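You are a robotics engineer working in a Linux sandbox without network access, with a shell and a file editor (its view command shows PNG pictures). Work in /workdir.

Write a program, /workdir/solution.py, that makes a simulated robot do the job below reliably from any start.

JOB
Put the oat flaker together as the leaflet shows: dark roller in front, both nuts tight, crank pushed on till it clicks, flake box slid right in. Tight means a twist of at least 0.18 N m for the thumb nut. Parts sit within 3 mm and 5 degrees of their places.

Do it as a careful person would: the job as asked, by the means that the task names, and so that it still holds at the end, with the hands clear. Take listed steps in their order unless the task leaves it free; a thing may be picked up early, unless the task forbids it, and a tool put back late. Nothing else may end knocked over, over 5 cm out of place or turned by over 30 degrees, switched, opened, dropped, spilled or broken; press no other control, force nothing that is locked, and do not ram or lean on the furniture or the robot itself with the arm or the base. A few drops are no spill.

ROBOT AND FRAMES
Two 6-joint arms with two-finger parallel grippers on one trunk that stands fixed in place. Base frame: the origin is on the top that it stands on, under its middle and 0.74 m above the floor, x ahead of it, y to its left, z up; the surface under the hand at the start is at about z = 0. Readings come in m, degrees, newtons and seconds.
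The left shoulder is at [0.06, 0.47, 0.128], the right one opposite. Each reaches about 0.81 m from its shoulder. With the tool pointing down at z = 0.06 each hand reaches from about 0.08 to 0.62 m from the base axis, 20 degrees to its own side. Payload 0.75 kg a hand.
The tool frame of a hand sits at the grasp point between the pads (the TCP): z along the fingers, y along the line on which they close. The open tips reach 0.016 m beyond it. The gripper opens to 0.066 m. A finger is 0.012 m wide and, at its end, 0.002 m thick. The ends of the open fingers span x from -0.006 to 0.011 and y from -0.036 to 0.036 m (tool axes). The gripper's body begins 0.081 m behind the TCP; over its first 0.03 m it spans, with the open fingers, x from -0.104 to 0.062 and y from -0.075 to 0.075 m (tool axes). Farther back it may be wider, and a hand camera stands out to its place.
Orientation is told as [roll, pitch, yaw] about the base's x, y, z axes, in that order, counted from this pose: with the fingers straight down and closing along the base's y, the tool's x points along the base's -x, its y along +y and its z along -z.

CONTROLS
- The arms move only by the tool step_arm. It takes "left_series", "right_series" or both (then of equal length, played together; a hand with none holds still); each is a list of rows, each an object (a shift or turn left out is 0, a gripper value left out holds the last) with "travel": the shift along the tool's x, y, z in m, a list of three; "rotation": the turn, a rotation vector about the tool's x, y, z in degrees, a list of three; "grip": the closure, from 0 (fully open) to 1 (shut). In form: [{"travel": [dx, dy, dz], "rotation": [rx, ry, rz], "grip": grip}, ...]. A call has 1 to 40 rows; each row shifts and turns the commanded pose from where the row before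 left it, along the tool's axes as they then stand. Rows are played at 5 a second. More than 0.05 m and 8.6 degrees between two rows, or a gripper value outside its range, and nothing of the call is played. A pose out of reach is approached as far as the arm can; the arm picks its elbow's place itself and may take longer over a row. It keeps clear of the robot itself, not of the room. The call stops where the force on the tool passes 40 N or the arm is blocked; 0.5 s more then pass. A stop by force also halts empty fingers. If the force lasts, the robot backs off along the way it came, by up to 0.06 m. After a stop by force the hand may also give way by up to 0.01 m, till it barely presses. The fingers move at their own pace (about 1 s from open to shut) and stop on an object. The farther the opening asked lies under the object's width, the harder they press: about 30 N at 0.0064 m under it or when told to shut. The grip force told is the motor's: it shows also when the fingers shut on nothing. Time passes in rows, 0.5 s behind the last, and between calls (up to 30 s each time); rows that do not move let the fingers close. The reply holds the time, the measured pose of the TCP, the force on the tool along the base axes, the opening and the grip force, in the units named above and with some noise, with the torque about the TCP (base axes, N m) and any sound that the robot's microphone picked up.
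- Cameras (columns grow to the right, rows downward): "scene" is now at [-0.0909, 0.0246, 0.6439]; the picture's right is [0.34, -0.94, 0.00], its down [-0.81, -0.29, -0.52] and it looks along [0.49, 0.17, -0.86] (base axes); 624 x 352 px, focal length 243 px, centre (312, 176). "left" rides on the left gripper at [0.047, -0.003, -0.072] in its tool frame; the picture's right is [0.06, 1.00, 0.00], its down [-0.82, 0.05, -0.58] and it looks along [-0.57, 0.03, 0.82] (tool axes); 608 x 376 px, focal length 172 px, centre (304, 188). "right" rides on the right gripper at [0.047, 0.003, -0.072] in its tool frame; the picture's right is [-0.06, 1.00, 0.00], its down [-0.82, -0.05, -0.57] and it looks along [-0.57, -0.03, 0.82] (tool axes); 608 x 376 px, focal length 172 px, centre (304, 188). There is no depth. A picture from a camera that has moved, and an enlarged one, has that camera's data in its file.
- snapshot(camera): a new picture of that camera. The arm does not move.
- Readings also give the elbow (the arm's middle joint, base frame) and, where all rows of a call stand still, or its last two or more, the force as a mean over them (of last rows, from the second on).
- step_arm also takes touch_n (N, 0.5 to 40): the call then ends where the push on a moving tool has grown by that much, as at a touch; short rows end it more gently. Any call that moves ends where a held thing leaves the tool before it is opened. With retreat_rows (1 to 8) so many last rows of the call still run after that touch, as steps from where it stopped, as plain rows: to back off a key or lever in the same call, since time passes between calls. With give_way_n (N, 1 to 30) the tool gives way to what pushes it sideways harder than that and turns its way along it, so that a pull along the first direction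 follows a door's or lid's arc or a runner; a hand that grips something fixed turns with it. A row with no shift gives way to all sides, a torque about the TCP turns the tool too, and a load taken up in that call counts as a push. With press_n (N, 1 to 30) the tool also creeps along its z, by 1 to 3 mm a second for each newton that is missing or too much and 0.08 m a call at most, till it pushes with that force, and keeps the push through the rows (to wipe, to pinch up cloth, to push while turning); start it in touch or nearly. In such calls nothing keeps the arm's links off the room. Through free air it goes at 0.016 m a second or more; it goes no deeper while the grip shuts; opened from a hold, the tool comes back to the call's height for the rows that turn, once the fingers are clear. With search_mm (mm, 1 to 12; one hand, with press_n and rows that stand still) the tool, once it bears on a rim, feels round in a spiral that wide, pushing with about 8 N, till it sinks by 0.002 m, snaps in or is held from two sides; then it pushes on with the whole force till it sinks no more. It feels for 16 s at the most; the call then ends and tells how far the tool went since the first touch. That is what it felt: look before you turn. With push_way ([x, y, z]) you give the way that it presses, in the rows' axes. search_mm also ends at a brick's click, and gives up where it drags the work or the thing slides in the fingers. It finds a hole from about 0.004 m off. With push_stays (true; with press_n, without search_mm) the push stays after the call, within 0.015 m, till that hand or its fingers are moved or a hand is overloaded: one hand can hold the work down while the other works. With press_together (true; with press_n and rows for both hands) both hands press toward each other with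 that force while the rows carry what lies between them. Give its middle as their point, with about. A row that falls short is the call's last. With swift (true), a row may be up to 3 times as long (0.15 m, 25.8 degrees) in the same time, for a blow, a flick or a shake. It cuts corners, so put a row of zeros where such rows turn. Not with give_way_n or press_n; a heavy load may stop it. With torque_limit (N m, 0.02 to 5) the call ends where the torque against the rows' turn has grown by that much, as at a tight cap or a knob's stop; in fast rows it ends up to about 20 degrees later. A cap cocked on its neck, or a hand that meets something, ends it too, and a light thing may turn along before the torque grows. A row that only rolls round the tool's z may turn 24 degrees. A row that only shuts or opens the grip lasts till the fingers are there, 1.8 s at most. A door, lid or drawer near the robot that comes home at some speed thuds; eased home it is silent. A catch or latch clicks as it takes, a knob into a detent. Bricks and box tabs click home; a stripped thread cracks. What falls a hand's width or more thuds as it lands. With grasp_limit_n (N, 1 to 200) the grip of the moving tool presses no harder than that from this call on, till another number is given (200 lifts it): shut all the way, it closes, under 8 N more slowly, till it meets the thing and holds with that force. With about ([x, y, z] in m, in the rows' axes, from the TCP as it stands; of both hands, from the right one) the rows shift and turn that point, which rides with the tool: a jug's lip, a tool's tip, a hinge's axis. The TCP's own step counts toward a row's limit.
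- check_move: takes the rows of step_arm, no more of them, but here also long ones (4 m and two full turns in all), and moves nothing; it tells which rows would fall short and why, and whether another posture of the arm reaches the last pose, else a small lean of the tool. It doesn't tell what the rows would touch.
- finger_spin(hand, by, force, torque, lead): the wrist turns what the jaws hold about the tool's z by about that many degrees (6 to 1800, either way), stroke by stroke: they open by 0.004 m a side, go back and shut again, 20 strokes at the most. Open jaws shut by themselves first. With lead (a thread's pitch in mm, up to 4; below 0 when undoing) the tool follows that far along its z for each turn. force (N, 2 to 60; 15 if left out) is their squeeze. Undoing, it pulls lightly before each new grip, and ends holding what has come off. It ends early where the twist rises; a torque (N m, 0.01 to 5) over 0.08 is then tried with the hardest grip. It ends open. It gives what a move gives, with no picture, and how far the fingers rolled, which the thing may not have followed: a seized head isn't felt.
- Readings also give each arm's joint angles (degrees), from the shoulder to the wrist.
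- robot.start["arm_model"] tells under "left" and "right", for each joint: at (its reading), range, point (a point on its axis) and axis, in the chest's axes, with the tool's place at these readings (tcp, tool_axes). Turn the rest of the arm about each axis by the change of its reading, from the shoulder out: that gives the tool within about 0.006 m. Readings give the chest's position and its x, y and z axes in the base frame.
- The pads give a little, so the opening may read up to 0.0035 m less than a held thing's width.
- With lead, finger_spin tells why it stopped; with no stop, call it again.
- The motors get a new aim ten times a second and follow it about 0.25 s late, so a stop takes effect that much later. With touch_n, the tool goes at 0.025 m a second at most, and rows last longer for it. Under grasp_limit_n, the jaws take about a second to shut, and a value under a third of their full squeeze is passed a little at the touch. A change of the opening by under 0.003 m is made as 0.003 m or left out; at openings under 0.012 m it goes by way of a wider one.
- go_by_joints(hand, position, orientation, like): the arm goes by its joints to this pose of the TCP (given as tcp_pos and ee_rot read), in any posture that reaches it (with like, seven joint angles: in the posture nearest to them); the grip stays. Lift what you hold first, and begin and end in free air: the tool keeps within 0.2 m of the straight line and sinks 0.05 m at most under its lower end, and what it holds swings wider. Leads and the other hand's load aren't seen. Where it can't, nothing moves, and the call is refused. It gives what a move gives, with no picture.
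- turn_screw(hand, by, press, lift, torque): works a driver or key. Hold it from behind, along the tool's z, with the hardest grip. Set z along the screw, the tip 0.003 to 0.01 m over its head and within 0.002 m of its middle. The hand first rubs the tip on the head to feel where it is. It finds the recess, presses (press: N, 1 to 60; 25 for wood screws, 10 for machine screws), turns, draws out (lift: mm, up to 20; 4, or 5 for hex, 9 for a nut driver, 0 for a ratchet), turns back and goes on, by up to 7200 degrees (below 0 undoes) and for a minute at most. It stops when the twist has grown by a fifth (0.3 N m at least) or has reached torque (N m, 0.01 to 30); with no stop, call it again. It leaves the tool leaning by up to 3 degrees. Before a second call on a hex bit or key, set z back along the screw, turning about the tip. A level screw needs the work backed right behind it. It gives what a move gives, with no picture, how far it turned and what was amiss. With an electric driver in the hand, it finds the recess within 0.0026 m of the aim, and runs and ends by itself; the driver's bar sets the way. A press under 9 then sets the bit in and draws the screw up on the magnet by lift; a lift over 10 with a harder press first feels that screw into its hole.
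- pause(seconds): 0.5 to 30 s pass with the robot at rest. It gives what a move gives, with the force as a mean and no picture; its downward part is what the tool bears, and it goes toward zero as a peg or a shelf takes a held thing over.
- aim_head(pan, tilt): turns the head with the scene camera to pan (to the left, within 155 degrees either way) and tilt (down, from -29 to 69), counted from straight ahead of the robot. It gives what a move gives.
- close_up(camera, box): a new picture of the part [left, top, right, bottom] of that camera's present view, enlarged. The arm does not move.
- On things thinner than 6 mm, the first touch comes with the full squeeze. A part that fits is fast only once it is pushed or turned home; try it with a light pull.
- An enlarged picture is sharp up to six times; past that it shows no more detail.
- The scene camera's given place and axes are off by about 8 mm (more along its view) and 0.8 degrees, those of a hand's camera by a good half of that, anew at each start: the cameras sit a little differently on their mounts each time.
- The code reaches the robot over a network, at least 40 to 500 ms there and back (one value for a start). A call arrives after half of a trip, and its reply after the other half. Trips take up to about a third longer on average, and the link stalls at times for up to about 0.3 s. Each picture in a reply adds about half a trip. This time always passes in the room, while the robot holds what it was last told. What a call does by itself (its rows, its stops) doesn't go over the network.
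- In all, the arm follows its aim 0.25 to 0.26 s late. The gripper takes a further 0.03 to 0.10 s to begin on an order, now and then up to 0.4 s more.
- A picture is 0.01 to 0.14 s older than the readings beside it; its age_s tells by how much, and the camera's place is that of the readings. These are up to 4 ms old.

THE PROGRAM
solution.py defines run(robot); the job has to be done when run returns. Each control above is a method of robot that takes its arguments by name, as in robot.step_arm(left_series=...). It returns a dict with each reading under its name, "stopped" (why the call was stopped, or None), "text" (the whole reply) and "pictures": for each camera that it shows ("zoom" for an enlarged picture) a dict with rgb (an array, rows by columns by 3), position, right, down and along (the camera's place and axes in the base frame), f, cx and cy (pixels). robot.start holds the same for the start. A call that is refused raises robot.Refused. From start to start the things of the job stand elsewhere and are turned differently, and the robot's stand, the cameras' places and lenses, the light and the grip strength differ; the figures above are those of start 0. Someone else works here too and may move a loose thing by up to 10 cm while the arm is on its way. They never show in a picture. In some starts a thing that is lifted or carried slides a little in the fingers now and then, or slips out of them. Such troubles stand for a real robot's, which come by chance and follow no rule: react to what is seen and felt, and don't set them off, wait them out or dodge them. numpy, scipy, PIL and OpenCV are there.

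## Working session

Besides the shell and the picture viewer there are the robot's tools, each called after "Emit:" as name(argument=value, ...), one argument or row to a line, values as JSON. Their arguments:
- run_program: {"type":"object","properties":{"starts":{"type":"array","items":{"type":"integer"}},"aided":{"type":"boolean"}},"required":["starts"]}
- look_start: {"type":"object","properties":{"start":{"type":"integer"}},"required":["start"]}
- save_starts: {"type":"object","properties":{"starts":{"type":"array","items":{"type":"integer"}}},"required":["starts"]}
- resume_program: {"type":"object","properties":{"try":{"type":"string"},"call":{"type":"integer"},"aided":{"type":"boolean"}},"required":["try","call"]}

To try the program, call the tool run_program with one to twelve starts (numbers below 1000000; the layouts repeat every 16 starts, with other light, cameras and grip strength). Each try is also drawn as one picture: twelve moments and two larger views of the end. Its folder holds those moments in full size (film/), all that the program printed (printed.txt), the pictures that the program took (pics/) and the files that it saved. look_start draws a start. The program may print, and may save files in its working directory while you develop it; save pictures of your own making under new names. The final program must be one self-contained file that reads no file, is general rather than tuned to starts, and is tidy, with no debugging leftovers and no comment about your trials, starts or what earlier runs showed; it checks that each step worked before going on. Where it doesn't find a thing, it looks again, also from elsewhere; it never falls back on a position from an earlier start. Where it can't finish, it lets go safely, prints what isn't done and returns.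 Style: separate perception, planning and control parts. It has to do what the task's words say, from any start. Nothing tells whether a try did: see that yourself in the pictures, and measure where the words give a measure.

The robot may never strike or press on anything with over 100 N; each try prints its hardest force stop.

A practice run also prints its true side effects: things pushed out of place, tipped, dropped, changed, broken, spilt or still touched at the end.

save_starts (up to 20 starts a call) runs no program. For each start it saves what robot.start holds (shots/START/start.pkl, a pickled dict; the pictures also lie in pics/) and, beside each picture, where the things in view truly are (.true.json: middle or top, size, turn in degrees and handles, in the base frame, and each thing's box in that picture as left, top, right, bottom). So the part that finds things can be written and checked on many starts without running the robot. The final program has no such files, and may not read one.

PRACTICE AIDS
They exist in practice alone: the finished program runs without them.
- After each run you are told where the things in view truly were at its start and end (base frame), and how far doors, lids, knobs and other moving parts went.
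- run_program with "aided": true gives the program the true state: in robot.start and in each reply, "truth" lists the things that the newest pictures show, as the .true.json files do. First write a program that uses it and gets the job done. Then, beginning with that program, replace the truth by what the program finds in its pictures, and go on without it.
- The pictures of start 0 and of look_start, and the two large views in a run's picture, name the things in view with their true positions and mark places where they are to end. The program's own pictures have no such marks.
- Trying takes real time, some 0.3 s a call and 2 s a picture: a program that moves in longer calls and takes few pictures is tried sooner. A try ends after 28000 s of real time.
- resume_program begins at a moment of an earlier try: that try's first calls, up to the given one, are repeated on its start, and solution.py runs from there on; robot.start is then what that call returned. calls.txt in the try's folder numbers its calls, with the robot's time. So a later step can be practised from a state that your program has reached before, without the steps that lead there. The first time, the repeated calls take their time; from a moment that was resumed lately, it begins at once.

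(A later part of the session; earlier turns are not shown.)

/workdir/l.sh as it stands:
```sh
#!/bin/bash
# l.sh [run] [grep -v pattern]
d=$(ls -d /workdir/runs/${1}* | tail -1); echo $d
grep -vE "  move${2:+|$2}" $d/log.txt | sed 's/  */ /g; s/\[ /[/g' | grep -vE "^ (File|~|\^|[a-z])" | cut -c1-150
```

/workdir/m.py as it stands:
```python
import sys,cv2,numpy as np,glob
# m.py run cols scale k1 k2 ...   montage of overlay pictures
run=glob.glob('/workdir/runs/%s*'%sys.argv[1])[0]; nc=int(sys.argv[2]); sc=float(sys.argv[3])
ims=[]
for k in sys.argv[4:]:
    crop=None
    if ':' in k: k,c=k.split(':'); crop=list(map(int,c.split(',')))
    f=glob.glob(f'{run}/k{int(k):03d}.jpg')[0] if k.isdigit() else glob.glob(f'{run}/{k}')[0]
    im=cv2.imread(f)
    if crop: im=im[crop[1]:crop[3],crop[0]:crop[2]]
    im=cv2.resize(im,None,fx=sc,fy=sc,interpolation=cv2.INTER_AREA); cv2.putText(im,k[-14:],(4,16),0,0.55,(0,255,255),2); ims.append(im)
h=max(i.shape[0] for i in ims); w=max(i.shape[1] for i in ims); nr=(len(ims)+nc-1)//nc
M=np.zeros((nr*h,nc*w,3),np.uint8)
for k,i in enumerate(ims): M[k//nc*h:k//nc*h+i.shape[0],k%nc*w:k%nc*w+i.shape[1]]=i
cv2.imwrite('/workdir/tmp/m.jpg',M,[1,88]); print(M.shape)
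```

```bash
cd /workdir && ./l.sh 044_start41 "sight|hold|spot" | awk '$1>=330 && $1<=368' | cut -c1-110
```

```text
330 599 firm 0.02 w 24.1 part -0.26 peak 0.02
331 600 firm 0.08 w 24.1 part -0.11 peak 0.03
332 602 firm -0.01 w 24.1 part 0.05 peak 0.03
333 603 firm 0.02 w 24.1 part 0.19 peak 0.03
334 604 firm 0.06 w 24.1 part 0.33 peak 0.03
335 605 firm 0.07 w 24.1 part 0.50 peak 0.03
336 607 firm 0.04 w 24.1 part 0.65 peak 0.03
337 608 firm 0.08 w 24.1 part 0.80 peak 0.03
338 609 firm 0.06 w 24.1 part 0.96 peak 0.03
339 611 opened 0.00
340 614 stroke -0.03 w 24.1 [1.3 -1.6 0.5 |-0.43 0.09 -0.13]
341 615 firm -0.00 w 24.1 part -0.87 peak 0.00
342 616 firm 0.05 w 24.1 part -0.71 peak 0.00
343 618 firm 0.03 w 24.1 part -0.55 peak 0.00
344 619 firm 0.05 w 24.1 part -0.42 peak 0.00
345 620 firm 0.04 w 24.1 part -0.26 peak 0.00
346 622 firm 0.02 w 24.1 part -0.10 peak 0.00
347 623 firm 0.06 w 24.1 part 0.04 peak 0.01
348 624 firm 0.06 w 24.1 part 0.18 peak 0.01
349 625 firm 0.05 w 24.1 part 0.34 peak 0.01
350 627 firm 0.04 w 24.1 part 0.50 peak 0.01
351 628 firm 0.03 w 24.1 part 0.65 peak 0.01
352 629 firm 0.03 w 24.1 part 0.80 peak 0.01
353 630 firm 0.12 w 24.1 part 0.96 peak 0.07
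354 632 opened 0.04
355 635 stroke -0.03 w 24.1 [0.1 -2.2 0.7 |-0.57 0.15 -0.12]
356 636 firm 0.01 w 24.1 part -0.87 peak 0.00
357 638 firm 0.05 w 24.1 part -0.72 peak 0.00
358 639 firm 0.06 w 24.1 part -0.57 peak 0.01
359 640 firm 0.13 w 24.1 part -0.44 peak 0.08
360 642 firm 0.21 w 24.1 part -0.30 peak 0.16
361 643 firm 0.27 w 24.1 part -0.16 peak 0.22
362 644 firm 0.32 w 24.1 part -0.02 peak 0.27
363 645 firm 0.40 w 24.1 part 0.13 peak 0.35
364 647 opened 0.00
366 647 nut [0.8 -0.5 -0.2 | 0.20 0.90 0.09] 0.86 140 h -0.31
367 649 CHECKPOINT s6 call 367
368 649 PLAN second nut right 3.5 direct
```

```bash
cd /workdir && ./l.sh 044_start41 "sight|hold|spot|firm|opened|stroke" | awk '$1>=419' | cut -c1-110; ./l.sh 044_start41 | awk '$1>=1625' | cut -c1-100; python m.py 044_start41 2 0.6 423 424 731 365; ls runs/044_start41/k42* runs/044_start41/k73*; grep -n "def track_nut" -A32 src/30_vision.py
```

```text
419 721 peck 0 [0.8 0.4 -5.3 | 0.19 0.04 0.15] [4.8 5.9 2. -0.09 0.03 0. ]
421 724 CHECKPOINT s21 call 421
424 725 nut [0.5 0.0 -9.9 |-0.22 0.48 -0.05] 0.75 140 h -3.88
424 725 regain [-1.7 -0.1 -10.5 |-0.43 0.32 -0.00]
727 1154 TROUBLE the second nut does not get tight
732 1158 nut [0.2 -0.3 -0.2 | 0.18 0.32 -0.03] 0.86 140 h -4.05
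732 1158 regain [0.5 -2.4 -30.4 |-0.25 -0.31 -0.00]
750 1185 regain [-0.5 0.1 -5.5 |-0.34 0.30 0.00]
1038 1592 TROUBLE the second nut does not get tight
1043 1596 nut [0.3 -0.3 -0.1 | 0.39 0.36 -0.01] 0.85 140 h -4.14
1043 1596 regain [-0.7 -0.6 -29.1 | 0.23 0.04 0.00]
1346 2025 TROUBLE the second nut does not get tight
1351 2029 nut [0.2 -0.0 -0.0 |-0.05 0.30 -0.02] 0.79 140 h -4.14
1351 2029 regain [-1.8 0.1 -28.9 | 0.15 0.45 0.00]
1399 2099 regain [-0.2 -0.4 -6.0 |-0.36 0.29 0.00]
1657 2465 TROUBLE the second nut does not get tight
1657 2465 Traceback (most recent call last):
<run_path>.Trouble: the second nut does not get tight
1625 2419 firm 0.01 w 24.1 part 0.83 peak 0.00
1626 2421 firm 0.00 w 24.1 part 0.97 peak 0.00
1627 2422 opened 0.01
1628 2425 stroke -0.04 w 24.4 [3.1 -0.3 4.7 | 0.24 -0.45 -0.09]
1629 2427 firm 0.01 w 24.4 part -0.86 peak 0.00
1630 2428 firm 0.00 w 24.4 part -0.69 peak 0.00
1631 2429 firm -0.05 w 24.4 part -0.55 peak 0.00
1632 2430 firm 0.02 w 24.4 part -0.39 peak 0.00
1633 2432 firm 0.04 w 24.4 part -0.24 peak 0.00
1634 2433 firm 0.00 w 24.4 part -0.10 peak 0.00
1635 2434 firm 0.01 w 24.4 part 0.06 peak 0.00
1636 2436 firm 0.02 w 24.4 part 0.21 peak 0.00
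1637 2437 firm 0.00 w 24.4 part 0.37 peak 0.00
1638 2438 firm -0.02 w 24.4 part 0.51 peak 0.00
1639 2439 firm -0.02 w 24.4 part 0.67 peak 0.00
1640 2441 firm 0.02 w 24.4 part 0.82 peak 0.00
1641 2442 firm 0.02 w 24.4 part 0.97 peak 0.00
1642 2443 opened 0.01
1643 2446 stroke -0.03 w 24.4 [3.0 -0.5 4.9 | 0.33 -0.41 -0.10]
1644 2448 firm 0.01 w 24.4 part -0.86 peak 0.00
1645 2449 firm -0.01 w 24.4 part -0.69 peak 0.00
1646 2450 firm 0.02 w 24.4 part -0.55 peak 0.00
1647 2452 firm 0.04 w 24.4 part -0.39 peak 0.00
1648 2453 firm -0.00 w 24.4 part -0.25 peak 0.00
1649 2454 firm 0.03 w 24.4 part -0.09 peak 0.00
1650 2456 firm 0.00 w 24.4 part 0.05 peak 0.00
1651 2457 firm 0.04 w 24.4 part 0.21 peak 0.00
1652 2458 firm 0.00 w 24.4 part 0.36 peak 0.00
1653 2459 firm 0.02 w 24.4 part 0.51 peak 0.00
1654 2461 firm 0.02 w 24.4 part 0.67 peak 0.00
1655 2462 firm -0.02 w 24.4 part 0.82 peak 0.00
1656 2463 firm 0.01 w 24.4 part 0.97 peak 0.00
1657 2465 opened 0.02
1657 2465 TROUBLE the second nut does not get tight
1657 2465 Traceback (most recent call last):
<run_path>.Trouble: the second nut does not get tight
(902, 1460, 3)
runs/044_start41/k423.jpg
runs/044_start41/k423b.pkl
runs/044_start41/k424.jpg
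runs/044_start41/k424b.pkl
runs/044_start41/k731.jpg
runs/044_start41/k731b.pkl
runs/044_start41/k732.jpg
runs/044_start41/k732b.pkl
270:def track_nut(picture, guess, doubt, screens, start):
271-    """Fit a nut in an enlarged picture. Either edge of its chamfer can pass for the other, so try several distances."""
272-    ray = unit(start[:3, 3] - picture.camera[:3, 3])
273-    fits = [fit_shape([picture], NUT, guess, doubt, screens, (9, 6, 4, 2.5, 1.5, 1.2), pose(ray * mm * MM) @ start)
274-            for mm in (0, -3, 3, -7, 7)]
275-    return max(fits, key=lambda fit: fit.support)
276-
277-
278-def find_mount(data, nominal, opening):
279-    """Where a hand's camera truly sits in the tool's frame, from the outline of the fingers in its picture."""
280-    picture, fingers = Picture(data, nominal), make_fingertips(opening)
281-    dark = (picture.rgb.max(2) < 0.4 * picture.tint[2]).astype(np.float32) - 0.5
282-    u, v = np.round(picture.project(np.array([PAD_X, 0, FINGER_TIP]) * MM)).astype(int)
283-    rows, columns, slack = slice(v - 27, v + 48), slice(u - 115, u + 115), 30
284-    starts = []
285-    for depth in range(-9, 10, 3):
286-        T = pose(nominal[:3, 2] * depth * MM)
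287-        inner = picture.outline(fingers, T).astype(np.float32)
288-        pattern = (2 * inner - cv2.dilate(inner, np.ones((15, 15))))[rows, columns]
289-        window = dark[rows.start - slack:rows.stop + slack, columns.start - slack:columns.stop + slack]
290-        _, score, _, where = cv2.minMaxLoc(cv2.matchTemplate(window, pattern, cv2.TM_CCORR))
291-        across = nominal[:3, :2] @ (np.array(where) - slack) * picture.pixel_size(FINGER_TIP * MM * Z)
292-        starts.append((score / np.abs(pattern).sum(), pose(across) @ T))
293-    fits = [fit_shape([picture], fingers, T, spread(4, 0.01), widths=(4, 3, 2, 1.5, 1, 1))
294-            for _, T in sorted(starts, key=lambda start: -start[0])[:3]]
295-    best = max(fits, key=lambda fit: fit.support)
296-    return inv(best.pose) @ nominal, best.support
```

View /workdir/tmp/m.jpg

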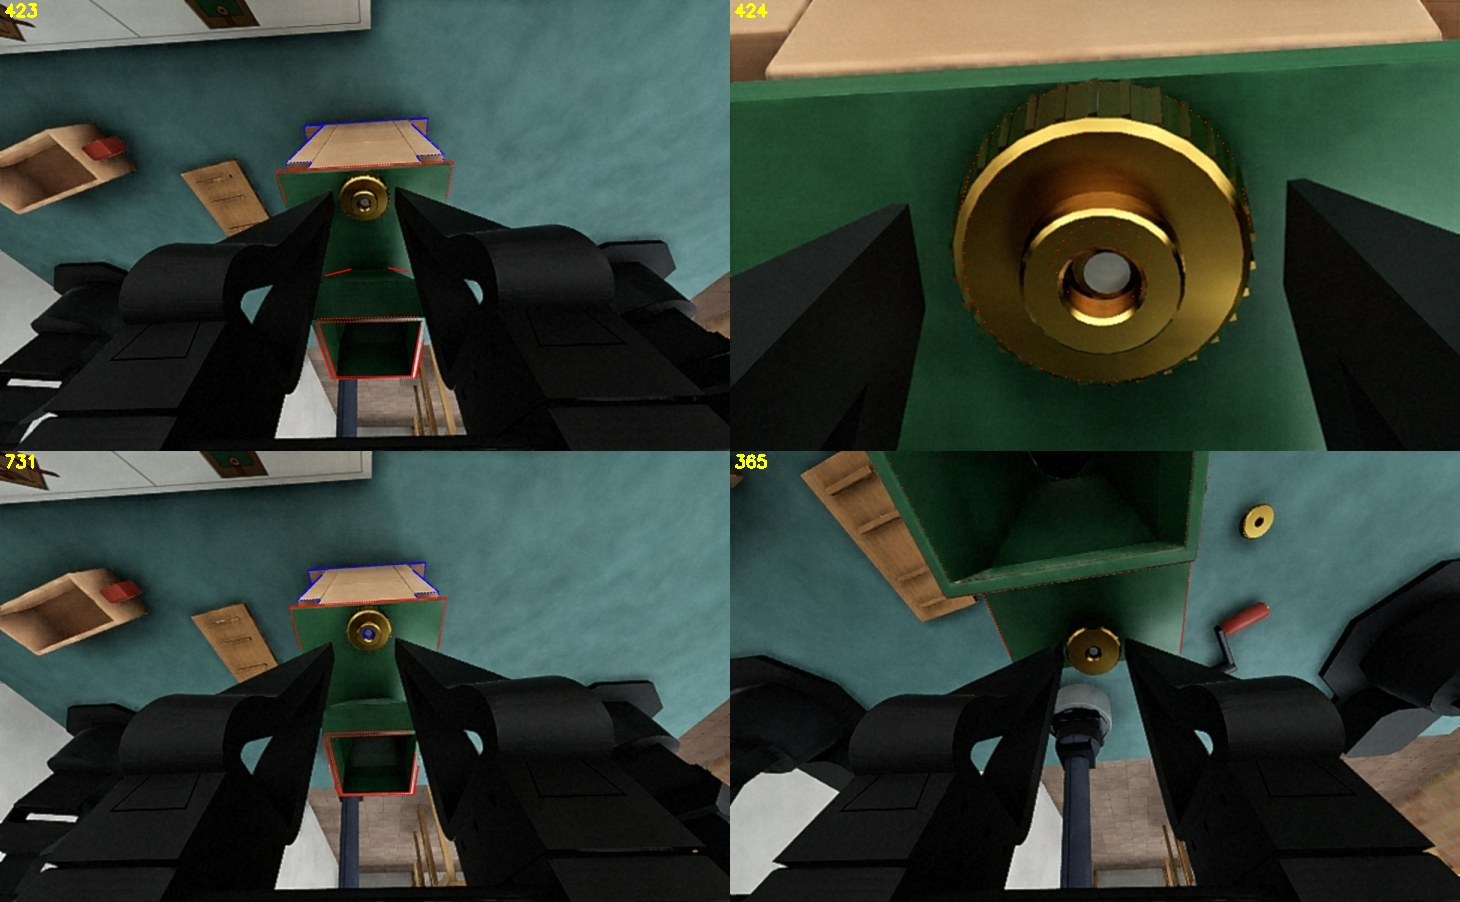

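```bash
cd /workdir && sed -n 1,268p src/30_vision.py; cat kp.py
```

```text
# ======================================================================================
# Perception: pictures, colours, and fitting shapes to what the pictures show
# ======================================================================================

HUES = {"wood": (-63, -26, 0.13), "brass": (-110, -64, 0.15), "red": (-24, 12, 0.38), "green": (-166, -120, 0.16)}


class Picture:
    """A picture with its camera's pose; tint is the table top's colour in that camera."""

    def __init__(self, data, camera=None, tint=None):
        self.f, self.cx, self.cy = data["f"], data["cx"] - 0.5, data["cy"] - 0.5
        self.camera = camera
        if camera is None:
            axes = Rotation.from_matrix(np.c_[data["right"], data["down"], data["along"]]).as_matrix()
            self.camera = pose(data["position"], axes)
        self.rgb = np.asarray(data["rgb"], np.float32)
        self.height, self.width = self.rgb.shape[:2]
        self.smooth = cv2.GaussianBlur(self.rgb, (0, 0), 0.7)
        self.tone = np.log(self.smooth + 25)
        self.valid = np.ones((self.height, self.width), bool)
        self.tint = self.table_colour() if tint is None else tint

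    def chroma(self):
        level = np.log(self.smooth + 8)
        return level[..., 0] - level[..., 1], level[..., 2] - level[..., 1], self.smooth[..., 1]

    def table_colour(self):
        red, blue, green = self.chroma()
        top = (red < -0.2) & (blue > -0.17) & (green > 50)
        return np.median([red[top], blue[top], green[top]], axis=1) if top.sum() > 500 else np.array([-0.37, 0, 110])

    def mask(self, stuff):
        """The pixels that have this stuff's colour, with the table top as the measure of the light."""
        red, blue, green = self.chroma()
        red, blue, light = red - self.tint[0] - 0.35, blue - self.tint[1] + 0.025, green / self.tint[2]
        hue, depth = np.arctan2(blue, red) / DEG, np.hypot(red, blue)
        if stuff in HUES:
            low, high, least = HUES[stuff]
            return (hue > low) & (hue < high) & (depth > least) & (self.smooth.max(2) > 14)
        if stuff == "black":
            return (light < 0.25) | (light < 0.7) & (depth < 0.22)
        return (light > 0.75) & (depth < 0.17)

    def towards(self, point, radius, size):
        """What a camera at the same place would see that has a ball round point fill a square picture."""
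        sight = point - self.camera[:3, 3]
        right = unit(np.cross(self.camera[:3, 1], sight))
        axes = np.c_[right, np.cross(unit(sight), right), unit(sight)]
        f = size / 2 * norm(sight) / radius
        grid = np.stack(np.meshgrid(*[(np.arange(size) + 0.5 - size / 2) / f] * 2) + (np.ones((size, size)),), axis=2)
        pixels = self.project(self.camera[:3, 3] + grid @ axes.T)
        source = cv2.GaussianBlur(self.rgb, (0, 0), 0.35 * self.f / f) if self.f > 1.5 * f else self.rgb
        view = Picture(dict(rgb=sample(source, pixels), f=f, cx=size / 2, cy=size / 2),
                       pose(self.camera[:3, 3], axes), self.tint)
        view.valid = self.shows(pixels)
        return view

    def project(self, points):
        local = apply(inv(self.camera), points)
        depth = np.maximum(local[..., 2:], 1e-3)
        return local[..., :2] / depth * self.f + (self.cx, self.cy)

    def rays(self, pixels):
        flat = (np.asarray(pixels, float) - (self.cx, self.cy)) / self.f
        return np.insert(flat, 2, 1.0, axis=-1) @ self.camera[:3, :3].T

    def on_level(self, pixels, z):
        rays, eye = self.rays(pixels), self.camera[:3, 3]
        return eye + rays * (z - eye[2]) / np.minimum(rays[..., 2:], -1e-3)

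    def pixel_size(self, point):
        return max((point - self.camera[:3, 3]) @ self.camera[:3, 2], 0.03) / self.f

    def shows(self, pixels, border=0):
        return np.all((pixels > border) & (pixels < np.array([self.width, self.height]) - 1 - border), axis=-1)

    def outline(self, shape, T, stuff=None, grow=0):
        """The mask of the pixels that the shape covers."""
        mask = np.zeros((self.height, self.width), np.uint8)
        for piece in shape.pieces:
            if stuff is None or piece.stuff == stuff:
                corners = apply(T, piece.corners)
                if np.max((corners - self.camera[:3, 3]) @ self.camera[:3, 2]) < 0:
                    continue
                pixels = np.clip(self.project(corners), -2e4, 2e4)
                cv2.fillConvexPoly(mask, cv2.convexHull(np.round(pixels * 8).astype(np.int32)), 1, shift=3)
        return cv2.dilate(mask, np.ones((2 * grow + 1,) * 2, np.uint8)) if grow else mask


def sample(image, pixels):
    pixels = pixels.astype(np.float32)
    return cv2.remap(image, pixels[..., 0], pixels[..., 1], cv2.INTER_LINEAR, borderMode=cv2.BORDER_REPLICATE)


def visible_edges(picture, shape, T, screens, most=500):
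    """Indices of the shape's edge points that the picture shows; screens are (shape, pose, margin)."""
    eye = apply(inv(T), picture.camera[:3, 3])
    sight = unit(eye - shape.points)
    a, b = np.sum(sight * shape.first, axis=1), np.sum(sight * shape.second, axis=1)
    chosen = np.where(shape.sharp, np.maximum(a, b) > 0.05, a * b < 0)
    chosen &= np.abs(np.sum(sight * shape.tangents, axis=1)) < 0.97
    local = apply(inv(picture.camera) @ T, shape.points)
    pixels = picture.project(apply(T, shape.points))
    index = np.flatnonzero(chosen & picture.shows(pixels, 3) & (local[:, 2] > 0.02))
    if len(index) > 2 * most:
        index = index[np.linspace(0, len(index) - 1, 2 * most).astype(int)]
    index = index[~shape.hides(eye, shape.points[index] + MM * sight[index], -0.05 * MM)]
    for other, place, margin in screens:
        into = inv(place) @ T
        lifted = shape.points[index] + (MM + max(margin, 0)) * sight[index]
        index = index[~other.hides(apply(into, eye), apply(into, lifted), margin)]
    return index


class Trace:
    """The colour steps that lie across a shape's edges in one picture."""

    def __init__(self, picture, shape, T, screens, reach):
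        self.picture = picture
        index = visible_edges(picture, shape, T, screens)
        self.points = shape.points[index]
        self.count = len(index)
        if not self.count:
            return
        self.pixels = picture.project(apply(T, self.points))
        along = unit(picture.project(apply(T, self.points + 1e-4 * shape.tangents[index])) - self.pixels)
        self.across = np.c_[-along[:, 1], along[:, 0]]
        offsets = np.arange(-reach - 2, reach + 3)
        line = self.pixels[:, None] + offsets[None, :, None] * self.across[:, None]
        tone = sum(sample(picture.tone, line + k * along[:, None]) for k in (-2, -1, 0, 1, 2)) / 5
        step = np.linalg.norm(tone[:, 2:] - tone[:, :-2], axis=2)
        before, here, after = step[:, :-2], step[:, 1:-1], step[:, 2:]
        peak = (here >= before) & (here > after) & (here > 0.04) & picture.shows(line[:, 2:-2])
        self.offsets = offsets[2:-2] + 0.5 * (after - before) / np.maximum(2 * here - before - after, 1e-6)
        self.strength = np.where(peak, here / (here + 0.15), 0)

    def match(self, T, width):
        """Per edge point: how far off the likeliest step lies, its weight, and the rate per twist of T."""
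        camera, world = self.picture.camera, apply(T, self.points)
        moved = np.sum((self.picture.project(world) - self.pixels) * self.across, axis=1)
        miss = self.offsets - moved[:, None]
        weight = self.strength * np.exp(-0.5 * (miss / width) ** 2)
        best = np.arange(self.count), weight.argmax(1)
        local = apply(inv(camera), world)
        pull = np.c_[self.across, -np.sum(self.across * local[:, :2], axis=1) / local[:, 2]]
        pull = (pull * self.picture.f / local[:, 2:]) @ camera[:3, :3].T
        return miss[best], weight[best], np.c_[pull, np.cross(world - T[:3, 3], pull)]


class Fit:
    """A fitted pose, what the pictures alone tell of it, and the share of its edges that were found."""

    def __init__(self, T, information, support, count):
        self.pose, self.information, self.support, self.count = T, information, support, count

    def covariance(self):
        return np.linalg.inv(self.information + np.diag(spread(100, 30) ** -2))


def fit_shape(pictures, shape, guess, doubt, screens=(), widths=(6, 3, 1.5, 1.0), start=None):
    """Move the shape from guess, which is trusted to within doubt, until its edges lie on the pictures'."""
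    T = guess if start is None else start
    prior = np.diag(1 / doubt ** 2) if doubt.ndim == 1 else np.linalg.inv(doubt)
    information, found, count = np.zeros((6, 6)), 0, 0
    for width in widths:
        traces = [Trace(picture, shape, T, screens, int(2.5 * width + 2)) for picture in pictures]
        traces = [trace for trace in traces if trace.count]
        for _ in range(5):
            information, push, found, count = np.zeros((6, 6)), np.zeros(6), 0, 0
            for trace in traces:
                miss, weight, rate = trace.match(T, width)
                found += np.sum((weight > 0) & (np.abs(miss) < 1.5))
                count += trace.count
                weight = weight * min(1.0, 60 / trace.count) / width ** 2
                information += rate.T @ (rate * weight[:, None])
                push += rate.T @ (weight * miss)
            T = nudge(T, np.linalg.solve(information + prior, push + prior @ gap(T, guess)))
    return Fit(T, information, found / max(count, 1), count)


def match_outline(view, shape, poses, screens, slack):
    """Slide the shape's coloured outline, in each of the poses, up to slack pixels over the view.

    Gives (score, pose, pixel shift) for each pose, the best first. A score of 1 means that all of the outline
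    has the right colour and nothing round it has."""
    eye, middle = view.camera[:3, 3], apply(poses[0], shape.middle)
    stuffs = [stuff for stuff in shape.stuffs if stuff != "steel"]
    clear, votes = view.valid.copy(), {stuff: view.mask(stuff) for stuff in stuffs}
    for other, place, _ in screens:
        skin = apply(place, other.skin)
        if skin[:, 2].max() > min(middle[2], eye[2]) and np.linalg.norm(skin - eye, axis=1).min() < norm(middle - eye):
            clear &= view.outline(other, place, grow=1) == 0
        for stuff in set(stuffs) & set(other.stuffs):
            votes[stuff] &= view.outline(other, place, stuff, grow=1) == 0
    votes = {stuff: np.pad((mask & clear).astype(np.float32), slack) for stuff, mask in votes.items()}
    unseen = np.pad((~clear).astype(np.float32), slack, constant_values=1)
    results = []
    for T in poses:
        whole = view.outline(shape, T)
        total, shares = 0, 0
        for stuff in stuffs:
            inner = view.outline(shape, T, stuff)
            ring = cv2.dilate(inner, np.ones((9, 9), np.uint8)) & ~whole
            if inner.sum() < 8:
                continue
            weights = (inner / inner.sum() - ring / max(ring.sum(), 1)).astype(np.float32)
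            hidden = cv2.matchTemplate(unseen, (inner / inner.sum()).astype(np.float32), cv2.TM_CCORR)
            share = np.sqrt(inner.sum())
            total += share * cv2.matchTemplate(votes[stuff], weights, cv2.TM_CCORR) / np.sqrt(np.maximum(1 - hidden, 0.2))
            shares += share
        if shares:
            _, score, _, where = cv2.minMaxLoc(total / shares)
            results.append((score, T, np.array(where) - slack))
    return sorted(results, key=lambda result: -result[0])


def colour_match(picture, shape, T, screens):
    """How far the shape's colours show where they should and not round it (up to 1), and the share of it in view."""
    view = picture.towards(apply(T, shape.middle), 1.2 * shape.radius, 80)
    eye, rays = view.camera[:3, 3], view.rays(np.indices((80, 80))[::-1].reshape(2, -1).T)

    def depths(solid, place, margin):
        return solid.meets(apply(inv(place), eye), rays @ place[:3, :3], margin).reshape(-1, 80, 80)

    own = depths(shape, T, 0)
    whole, front = np.isfinite(own.min(0)), np.array([piece.stuff for piece in shape.pieces])[own.argmin(0)]
    clear, alike = view.valid.copy(), {stuff: np.zeros_like(whole) for stuff in shape.stuffs}
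    for other, place, margin in screens:
        for piece, depth in zip(other.pieces, depths(other, place, max(margin, 0))):
            clear &= ~whole | (depth > own.min(0) - 2 * MM)
            if piece.stuff in alike:
                alike[piece.stuff] |= np.isfinite(depth)
    total, shares = 0, 0
    for stuff in set(shape.stuffs) - {"steel"}:
        inner, mask = whole & clear & (front == stuff), view.mask(stuff)
        ring = (cv2.dilate(inner.astype(np.uint8), np.ones((7, 7), np.uint8)) > 0) & ~whole & clear & ~alike[stuff]
        if inner.sum() > 12:
            total += np.sqrt(inner.sum()) * (mask[inner].mean() - mask[ring].sum() / max(ring.sum(), 20))
            shares += np.sqrt(inner.sum())
    return total / max(shares, 1), (whole & clear).sum() / max(whole.sum(), 1)


def swing(view, pixels):
    """The turn about the camera that moves the middle of the view by so many pixels."""
    return view.camera @ pose(axes=turn(np.array([-pixels[1], pixels[0], 0]) / view.f)) @ inv(view.camera)


def catch(picture, shape, guess, screens):
    """The shape's pose in a picture whose camera may be turned by several degrees from where it is read."""
    view = picture.towards(apply(guess, shape.middle), 1.35 * shape.radius, 120)
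    rolls = [view.camera @ spin(Z, roll) @ inv(view.camera) @ guess for roll in range(-9, 10, 3)]
    fits = [fit_shape([picture], shape, swing(view, pixels) @ T, spread(15, 5), screens, (8, 6, 4, 3, 2, 1.5, 1, 1))
            for _, T, pixels in match_outline(view, shape, rolls, screens, 18)[:3]]
    return max(fits, key=lambda fit: fit.support, default=Fit(guess, np.zeros((6, 6)), 0, 0))


def track(picture, shape, guess, doubt, screens):
    """Fit a shape whose pose is known to within the covariance doubt, searching as widely as that calls for."""
    sizes = np.sqrt(np.diag(doubt))
    play = sizes[:3].max() + 0.5 * sizes[3:].max() * shape.radius
    rough = np.clip(play / picture.pixel_size(apply(guess, shape.middle)), 2, 12)
    fits = [fit_shape([picture], shape, guess, doubt, screens, np.geomspace(rough, 1, 5))]
    if fits[0].support < 0.85:
        fits.append(fit_shape([picture], shape, guess, 4 * doubt, screens, np.geomspace(2.5 * rough, 1, 8)))
    return max(fits, key=lambda fit: fit.support)

from dev import *
def loadk(path):
    d=pickle.load(open(path,'rb')); pic=Picture(d,d['camera'],d['tint'])
    sh=lambda n: globals()[n] if isinstance(n,str) else None
    items=[(sh(n),T) for n,T in d['items']]
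    scr=[(sh(n) or make_hand(n,np.linalg.norm(T[:3,3]-d['camera'][:3,3])>0.1),T,m) for n,T,m in d['screens']]
    return pic,items,scr
if __name__=='__main__':
  import time
  for f in sys.argv[1:]:
    pic,items,scr=loadk(f); sh,T=items[0]; t0=time.time()
    n=[k for k,v in globals().items() if v is sh][0]
    print(f[-10:],n,'%.2f %.2f'%colour_match(pic,sh,T,scr),'%.2fs'%(time.time()-t0),'off: %.2f %.2f'%colour_match(pic,sh,shift(40,30,0)@T,scr))
```

```bash
cd /workdir && ./l.sh 044_start37 "spot" | awk '$1>=194 && $1<=275' | cut -c1-150
```

```text
194 273 PLAN first nut left 5.9 direct
203 293 at grasp [-2.2 -0.2 -3.3 | 0.44 -0.14 -0.42]
206 296 TROUBLE the first nut is no longer where it was
208 298 gone flake box
209 298 search flake box [0.09 0.13 0.13] (480 -542 29 -180°)
212 307 search first nut [0.66] (201 -108 0 1°)
212 307 PLAN first nut left 5.7 direct
221 326 at grasp [0.2 0.4 -1.6 | 0.45 -0.19 -1.60]
224 329 at grasp [-0.7 0.5 0.0 | 0.06 -0.39 -0.80]
225 331 closed 25.0 of 24.5
228 333 hold first nut [0.5 -0.0 -1.7 | 0.05 0.01 0.01] 0.90 [0.5 -0.1 -1.9 |-0.43 0.37 0.44] 0.90 125 w 25.0
230 338 sight body [0.0 0.0 0.0 | 0.00 0.00 0.00] 0.00 0 BAD
230 338 sight hopper [-1.2 0.9 -0.3 |-0.02 -0.01 0.06] 0.99 241 
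231 338 hold first nut [-0.3 0.1 0.5 | 0.02 0.04 0.03] 0.87 [-0.3 0.1 0.6 |-0.31 0.14 0.09] 0.86 125 w 25.0
233 341 sight body [0.0 0.0 0.0 | 0.00 0.00 0.00] 0.00 0 BAD
233 341 sight hopper [-0.3 0.1 -0.2 |-0.04 -0.04 0.06] 0.99 230 
234 341 hold first nut [-0.3 0.1 0.6 | 0.06 -0.03 0.04] 0.89 [-0.3 0.1 0.6 | 0.16 -0.02 0.47] 0.88 125 w 25.0
234 341 hover [0.4 -0.7 5.2 |-0.54 -0.08 -0.14]
236 344 sight body [0.0 0.0 0.0 | 0.00 0.00 0.00] 0.00 0 BAD
236 344 sight hopper [-0.1 0.1 -0.1 | 0.02 0.01 -0.00] 0.99 225 
237 344 hold first nut [-0.3 0.1 0.5 |-0.18 -0.00 0.00] 0.91 [-0.2 0.0 0.5 |-0.80 -2.26 0.46] 0.84 125 w 25.0
237 344 hover [0.9 -0.5 2.3 |-0.47 -0.17 -0.12]
239 347 sight body [0.0 0.0 0.0 | 0.00 0.00 0.00] 0.00 0 BAD
239 347 sight hopper [0.0 0.2 0.1 |-0.01 -0.04 0.04] 0.97 207 
240 347 hold first nut [-0.3 -0.0 0.6 | 0.04 -0.15 0.02] 0.91 [-0.3 -0.0 0.5 |-0.29 -0.01 0.19] 0.91 125 w 25.0
240 347 hover [-0.2 -0.7 0.6 |-0.14 0.22 -0.05]
242 350 sight body [0.0 0.0 0.0 | 0.00 0.00 0.00] 0.00 0 BAD
242 350 sight hopper [-0.2 0.1 -0.1 |-0.01 -0.04 0.03] 0.98 201 
243 350 hold first nut [-0.2 0.2 0.3 | 0.05 -0.49 0.06] 0.92 [-0.2 0.2 0.3 | 0.20 -0.66 0.42] 0.91 126 w 25.0
243 350 peck 0 [1.4 -2.1 1.5 |-0.98 0.15 -0.19] [-0.2 -1.3 14.9 0.2 0.09 0.03]
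245 354 sight body [0.0 0.0 0.0 | 0.00 0.00 0.00] 0.00 0 BAD
245 354 sight hopper [0.1 0.2 -0.1 | 0.01 -0.03 -0.01] 1.00 207 
246 354 hold first nut [-0.2 0.1 0.4 | 0.20 -0.49 0.10] 0.90 [-0.2 0.1 0.3 |-0.77 -2.67 0.07] 0.82 125 w 25.0
246 354 hover [0.7 -1.4 1.4 | 0.03 0.09 -0.02]
248 357 sight body [0.0 0.0 0.0 | 0.00 0.00 0.00] 0.00 0 BAD
248 357 sight hopper [-0.1 -0.0 -0.3 | 0.01 0.01 -0.01] 0.99 221 
249 357 hold first nut [0.0 0.0 -0.2 |-0.41 -0.58 -0.05] 0.78 [0.0 -0.0 -0.2 |-0.95 -0.76 0.01] 0.83 125 w 25.0
249 357 hover [0.6 -0.6 1.0 |-1.15 0.02 -0.11]
251 360 sight body [0.0 0.0 0.0 | 0.00 0.00 0.00] 0.00 0 BAD
251 360 sight hopper [-0.3 0.2 0.1 |-0.01 -0.03 0.03] 1.00 207 
252 360 hold first nut [-0.2 0.1 0.4 | 0.18 -0.47 0.08] 0.88 [-0.2 0.1 0.4 | 0.37 -0.64 0.43] 0.90 126 w 25.0
252 360 hover [1.1 -0.9 0.1 | 0.51 -0.09 0.03]
254 364 sight body [0.0 0.0 0.0 | 0.00 0.00 0.00] 0.00 0 BAD
254 364 sight hopper [-0.0 0.2 0.0 |-0.01 -0.02 0.04] 0.99 202 
255 364 hold first nut [-0.1 0.2 0.1 | 0.17 -1.01 0.08] 0.87 [-0.1 0.2 0.1 | 0.39 -1.28 0.33] 0.89 126 w 25.0
255 364 peck 1 [1.5 -1.6 1.5 |-0.68 0.49 0.15] [-1.6 1.2 15.6 0.24 0.08 0.04]
257 367 sight body [0.0 0.0 0.0 | 0.00 0.00 0.00] 0.00 0 BAD
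257 367 sight hopper [-0.0 0.1 -0.0 |-0.00 -0.02 0.04] 0.98 207 
258 367 hold first nut [0.1 0.1 -0.4 |-0.39 -1.04 -0.00] 0.83 [0.1 0.1 -0.3 |-1.16 -1.41 0.08] 0.81 126 w 25.0
258 367 hover [2.4 -1.1 0.3 |-0.76 0.09 0.23]
260 370 sight body [0.0 0.0 0.0 | 0.00 0.00 0.00] 0.00 0 BAD
260 370 sight hopper [-0.3 0.1 0.1 | 0.00 0.03 0.03] 1.00 202 
261 370 hold first nut [-0.2 0.2 0.3 | 0.21 -1.07 0.09] 0.92 [-0.1 0.1 0.3 | 0.39 -1.25 0.54] 0.91 125 w 25.0
261 370 hover [-0.6 0.4 -3.0 | 0.57 -0.05 -0.03]
263 374 sight body [0.0 0.0 0.0 | 0.00 0.00 0.00] 0.00 0 BAD
263 374 sight hopper [-0.1 0.2 -0.1 | 0.01 0.01 0.03] 0.99 202 
264 374 hold first nut [-0.1 0.2 0.1 | 0.26 -0.99 0.11] 0.88 [-0.0 0.2 0.1 | 0.58 -1.20 0.66] 0.88 125 w 25.0
264 374 peck 2 [-0.4 -1.8 1.6 |-0.63 -0.17 -0.23] [-2.1 0.8 15.9 0.26 0.1 0.04]
266 377 sight body [0.0 0.0 0.0 | 0.00 0.00 0.00] 0.00 0 BAD
266 377 sight hopper [-0.1 0.3 -0.1 | 0.02 -0.00 0.03] 1.00 208 
267 377 hold first nut [0.2 0.2 -0.4 |-0.43 -1.06 -0.01] 0.83 [0.2 0.1 -0.4 |-0.93 -1.35 -0.12] 0.86 126 w 25.0
267 377 hover [0.1 -1.3 1.5 |-0.77 0.32 -0.20]
269 380 sight body [0.0 0.0 0.0 | 0.00 0.00 0.00] 0.00 0 BAD
269 380 sight hopper [0.1 -0.1 -0.1 |-0.00 0.00 0.01] 1.00 208 
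270 380 hold first nut [-0.1 0.1 0.3 | 0.24 -1.04 0.08] 0.90 [0.2 0.0 -0.4 |-0.96 -1.40 -0.18] 0.82 125 w 25.0
270 380 hover [-0.1 -0.5 -0.2 | 0.34 0.00 -0.30]
272 384 sight body [0.0 0.0 0.0 | 0.00 0.00 0.00] 0.00 0 BAD
272 384 sight hopper [0.0 -0.0 -0.0 |-0.00 -0.02 0.04] 0.98 203 
273 384 hold first nut [0.0 0.2 -0.1 | 0.23 -1.83 0.14] 0.89 [0.1 0.2 -0.1 | 0.39 -2.21 0.55] 0.92 126 w 25.0
273 384 peck 3 [1.4 -1.1 1.5 |-1.21 0.40 0.09] [-3.1 0.4 14.7 0.12 0.1 0.02]
275 387 sight body [0.0 0.0 0.0 | 0.00 0.00 0.00] 0.00 0 BAD
275 387 sight hopper [-0.1 -0.1 -0.1 |-0.01 -0.00 0.03] 0.99 204 
```

```bash
cd /workdir && ./l.sh 044_start37 "spot|sight" | awk '$1>=333 && $1<=395' | cut -c1-150; python m.py 044_start37 2 0.6 205 206 246 384
```

```text
333 452 hold first nut [0.2 0.2 -0.5 | 0.16 -0.83 0.12] 0.89 [0.4 0.2 -0.9 |-0.72 -3.21 -0.31] 0.80 125 w 25.0
333 452 peck 9 [-0.1 -4.1 1.5 |-1.19 -0.40 -0.01] [-2.7 -0.6 16.2 0.22 0.09 0.04]
333 452 TROUBLE the first nut does not go in
337 458 hold first nut [0.1 0.1 -0.3 | 0.15 -1.10 0.12] 0.90 [0.1 0.2 -0.3 | 0.54 -1.44 0.46] 0.89 123 w 25.0
338 461 put down [3.7 0.7 0.1 | 0.11 0.09 0.42] [-0.3 -1.1 10.4 0.06 0.09 -0.01]
343 464 gone flake box
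344 464 search flake box [0.1 0.12 0.13] (480 -542 29 -180°)
344 464 PLAN first nut left 6.0 direct
353 478 at grasp [0.0 0.2 -0.9 | 0.18 -0.08 -0.34]
354 480 closed 25.0 of 24.5
357 481 hold first nut [0.3 0.2 -0.5 |-0.06 0.15 0.06] 0.93 [0.8 0.2 -1.7 |-0.29 -0.28 -0.09] 0.80 112 w 25.0
360 488 hold first nut [0.2 0.1 -0.3 |-0.01 0.07 0.03] 0.93 [0.2 0.1 -0.4 | 0.11 0.08 0.32] 0.96 112 w 25.0
363 491 hold first nut [0.3 0.0 -0.3 |-0.02 0.16 0.01] 0.96 [0.3 0.0 -0.3 |-0.03 0.19 0.05] 0.96 112 w 25.0
363 491 hover [2.2 -0.8 -2.1 | 0.06 0.02 0.11]
366 494 hold first nut [0.2 0.1 -0.4 | 0.02 0.21 0.02] 0.95 [0.2 0.1 -0.4 | 0.07 0.26 -0.13] 0.96 112 w 25.0
366 494 hover [-0.8 -0.1 -0.1 | 0.03 -0.30 -0.20]
369 497 hold first nut [0.2 0.1 -0.3 |-0.00 0.27 0.04] 0.94 [0.2 0.1 -0.3 |-0.06 0.36 0.09] 0.94 112 w 25.0
369 497 hover [1.3 -0.3 -0.5 |-0.11 0.08 -0.37]
372 501 hold first nut [0.3 0.1 -0.4 | 0.03 0.37 0.05] 0.93 [0.3 0.1 -0.4 | 0.22 0.49 0.33] 0.93 112 w 25.0
372 501 peck 0 [-0.7 1.0 -4.2 |-0.07 0.22 0.15] [-2.5 -0.2 11.6 0.16 0.07 -0.01]
374 503 CHECKPOINT s20 call 374
377 504 nut [-0.5 0.8 -0.0 |-0.83 -0.40 -0.03] 0.95 112 h 5.99
378 508 stroke 0.10 w 24.6 [-1.7 2.2 1.5 | 0.04 0.32 0.63]
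379 512 stroke 0.09 w 24.6 [-1.5 2.3 1.7 | 0.06 0.46 0.74]
380 515 stroke 0.14 w 24.3 [-1.1 2.7 1.9 | 0.05 0.32 0.72]
381 518 stroke 0.10 w 24.3 [-1.4 2.5 2.3 | 0.11 0.24 0.52]
382 522 stroke 0.07 w 24.3 [-1.3 2.6 2.4 | 0.11 0.24 0.52]
383 525 stroke 0.11 w 24.3 [-1.2 2.7 2.5 | 0.17 0.16 0.41]
384 529 stroke 0.08 w 24.3 [-1.3 2.6 2.6 | 0.17 0.03 0.59]
385 532 stroke 0.05 w 24.3 [-1.3 2.6 2.6 | 0.24 0.22 0.33]
386 536 stroke 0.06 w 24.3 [-0.8 2.9 2.4 | 0.30 0.01 0.51]
387 539 stroke 0.08 w 24.3 [-0.0 3.4 2.5 | 0.36 -0.07 0.51]
388 542 stroke 0.10 w 24.3 [0.3 3.6 2.6 | 0.36 -0.07 0.51]
389 546 stroke 0.05 w 24.3 [-1.2 2.7 1.9 | 0.23 0.08 0.22]
392 547 nut [-0.3 0.5 0.2 |-1.15 -0.34 -0.07] 0.75 126 h 6.16
393 551 stroke 0.09 w 24.3 [-0.9 3.1 1.7 | 0.32 -0.01 0.73]
394 554 stroke 0.03 w 24.3 [-1.8 2.5 1.5 | 0.25 0.07 0.53]
395 558 stroke 0.10 w 24.3 [-1.3 2.9 1.7 | 0.38 0.05 0.45]Traceback (most recent call last):
  File "/workdir/m.py", line 8, in <module>
    f=glob.glob(f'{run}/k{int(k):03d}.jpg')[0] if k.isdigit() else glob.glob(f'{run}/{k}')[0]
      ~~~~~~~~~~~~~~~~~~~~~~~~~~~~~~~~~~~~~^^^
IndexError: list index out of range
```

View /workdir/tmp/m.jpg

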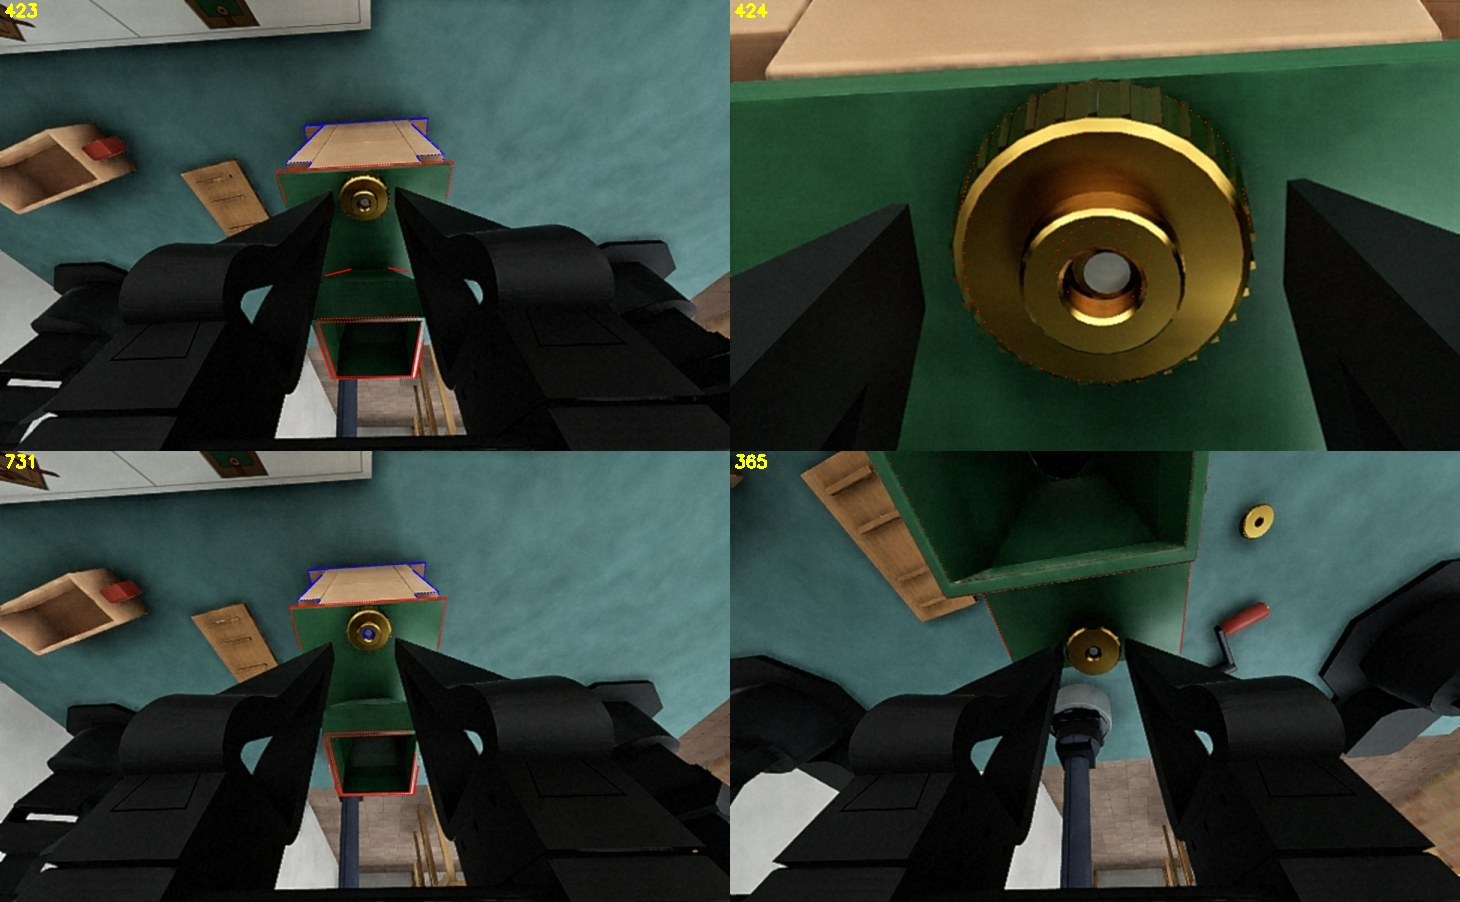

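```bash
cd /workdir && ls runs/044_start37/k20[0-9].jpg; python m.py 044_start37 2 0.6 203 205 239 240 242 243 371 372; for d in runs/044_start3[3578] runs/044_start39 runs/044_start4[01] runs/041_start16; do echo $d; awk '/PLAN/{p=$4" "$5" "$6} /peck/ && p~/nut/ {print "  ",p,$0}' $d/log.txt | sed 's/  */ /g; s/\[ /[/g' | cut -c1-110; done
```

```text
runs/044_start37/k200.jpg
runs/044_start37/k203.jpg
runs/044_start37/k206.jpg
runs/044_start33
 first nut left 249 352 peck 0 [-0.8 -0.8 -4.1 |-0.13 0.08 0.16] [0.1 -2.4 13.1 0.15 0.03 0. ]
 second nut left 354 577 peck 0 [-1.0 -0.5 -1.0 |-0.23 -0.19 0.06] [6.7 -4.4 2.3 0.05 0.1 -0.01]
 second nut left 366 590 peck 1 [-0.7 -0.9 -3.8 |-0.66 -0.33 0.19] [7.5 -7.4 -1.3 0.05 0.16 -0.03]
runs/044_start35
 first nut right 213 320 peck 0 [0.5 0.1 -4.1 |-0.27 -0.36 -0.48] [0.3 0.5 13.9 -0.22 0.03 0.01]
 second nut right 334 590 peck 0 [1.0 0.1 -3.7 | 0.03 -0.17 -0.04] [4.2 7.6 3.8 -0.29 0.07 -0.04]
runs/044_start37
 first nut left 243 350 peck 0 [1.4 -2.1 1.5 |-0.98 0.15 -0.19] [-0.2 -1.3 14.9 0.2 0.09 0.03]
 first nut left 255 364 peck 1 [1.5 -1.6 1.5 |-0.68 0.49 0.15] [-1.6 1.2 15.6 0.24 0.08 0.04]
 first nut left 264 374 peck 2 [-0.4 -1.8 1.6 |-0.63 -0.17 -0.23] [-2.1 0.8 15.9 0.26 0.1 0.04]
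 first nut left 273 384 peck 3 [1.4 -1.1 1.5 |-1.21 0.40 0.09] [-3.1 0.4 14.7 0.12 0.1 0.02]
 first nut left 285 397 peck 4 [-0.6 -2.3 1.5 |-0.93 -0.53 0.10] [-2.3 1.3 15.4 0.23 0.08 0.04]
 first nut left 297 411 peck 5 [-0.6 -1.4 1.6 |-0.82 -0.45 -0.37] [-2.8 0.4 15.8 0.23 0.1 0.05]
 first nut left 303 418 peck 6 [1.6 -3.1 1.6 |-0.88 -0.28 -0.17] [-2.4 2.4 15.7 0.26 0.09 0.07]
 first nut left 315 431 peck 7 [-2.0 -3.4 1.7 |-1.06 -0.30 -0.10] [-2.3 -2.4 15.8 0.16 0.1 0.01]
 first nut left 327 445 peck 8 [1.4 -0.6 1.6 |-0.94 -0.03 0.05] [-2.2 -0.7 16.7 0.21 0.12 -0.01]
 first nut left 333 452 peck 9 [-0.1 -4.1 1.5 |-1.19 -0.40 -0.01] [-2.7 -0.6 16.2 0.22 0.09 0.04]
 first nut left 372 501 peck 0 [-0.7 1.0 -4.2 |-0.07 0.22 0.15] [-2.5 -0.2 11.6 0.16 0.07 -0.01]
 second nut left 518 816 peck 0 [-0.8 -1.0 1.5 |-0.93 -0.81 -0.14] [1.8 -4.2 6.9 0.14 0.05 0.01]
 second nut left 530 829 peck 1 [0.3 0.5 -4.0 |-0.44 -0.03 0.02] [3.7 -5. 1.7 0.11 0.1 0.02]
runs/044_start38
 first nut left 237 326 peck 0 [0.1 -1.3 0.6 |-0.46 -0.02 0.22] [1.8 -3.6 5.6 0.15 0.05 -0.02]
 first nut left 249 339 peck 1 [0.1 -0.7 -1.3 |-0.68 -0.06 0.05] [2. -5.4 1.8 0.08 0.03 0.05]
 first nut left 258 348 peck 2 [1.2 -0.5 1.4 |-1.02 -0.27 0.34] [3.2 -4.3 6.6 0.11 0.02 -0.03]
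 first nut left 270 360 peck 3 [-0.0 -0.8 -2.2 |-0.29 -0.07 -0.02] [2.2 -5. 2.1 0.1 0.05 0.01]
 first nut left 282 373 peck 4 [0.0 -2.6 1.4 |-0.57 -0.46 -0.02] [3.4 -6.1 5.9 0.1 0. -0.04]
 first nut left 294 385 peck 5 [2.0 0.6 1.5 |-0.64 -0.73 -0.06] [1.8 -4.6 6.8 0.12 0.07 0. ]
 first nut left 300 391 peck 6 [-0.3 -0.8 -4.0 |-0.35 -0.11 0.13] [2.7 -4.8 2.5 0.29 0.09 -0.03]
 second nut left 436 661 peck 0 [-0.1 -0.7 -3.8 |-0.43 -0.05 -0.06] [7.7 -6.7 2.7 0.24 0.22 -0.04]
runs/044_start39
 first nut left 222 365 peck 0 [-0.4 0.1 -4.3 |-0.07 0.02 0.03] [2.4 -6.6 2.4 0.25 0.02 0.05]
 second nut left 548 1055 peck 0 [-1.0 -1.8 2.2 |-0.91 -0.51 0.15] [6. -5.6 5.5 0.09 0.04 -0.04]
 second nut left 560 1070 peck 1 [-2.0 -0.7 2.0 |-0.90 -0.33 0.01] [4.4 -4.8 5.7 0.05 0.04 -0.03]
 second nut left 566 1077 peck 2 [-0.3 0.0 -3.2 |-0.60 -0.09 0.14] [8. -6.4 2.7 0.18 0.23 -0.04]
runs/044_start40
 first nut right 215 351 peck 0 [-0.9 0.6 -4.3 | 0.03 0.27 -0.07] [1.8 7.5 2.4 -0.28 0.01 0.05]
runs/044_start41
 first nut right 218 354 peck 0 [-1.3 1.1 1.3 | 0.19 -1.14 0.33] [-0.3 0.2 17.4 -0.25 -0.01 0.01]
 first nut right 230 369 peck 1 [0.9 -0.4 -4.3 | 0.27 0.79 0.29] [-0.7 0.5 11.3 -0.22 0.01 -0.01]
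 second nut right 419 721 peck 0 [0.8 0.4 -5.3 | 0.19 0.04 0.15] [4.8 5.9 2. -0.09 0.03 0. ]
runs/041_start16
 first nut left 224 402 peck 0 [-0.5 -0.2 -4.4 |-0.24 0.19 -0.26] [0.9 -1.4 12.4 0.19 0.03 0.02]
 second nut left 355 687 peck 0 [0.5 0.4 1.3 |-0.53 -0.73 -0.04] [3.9 -4.5 4.5 0.12 0.07 0.01]
 second nut left 364 699 peck 1 [-0.9 -0.1 -4.2 |-0.21 0.00 0.22] [5.8 -7.3 2.5 0.34 0.08 0. ]Traceback (most recent call last):
  File "/workdir/m.py", line 8, in <module>
    f=glob.glob(f'{run}/k{int(k):03d}.jpg')[0] if k.isdigit() else glob.glob(f'{run}/{k}')[0]
      ~~~~~~~~~~~~~~~~~~~~~~~~~~~~~~~~~~~~~^^^
IndexError: list index out of range
```

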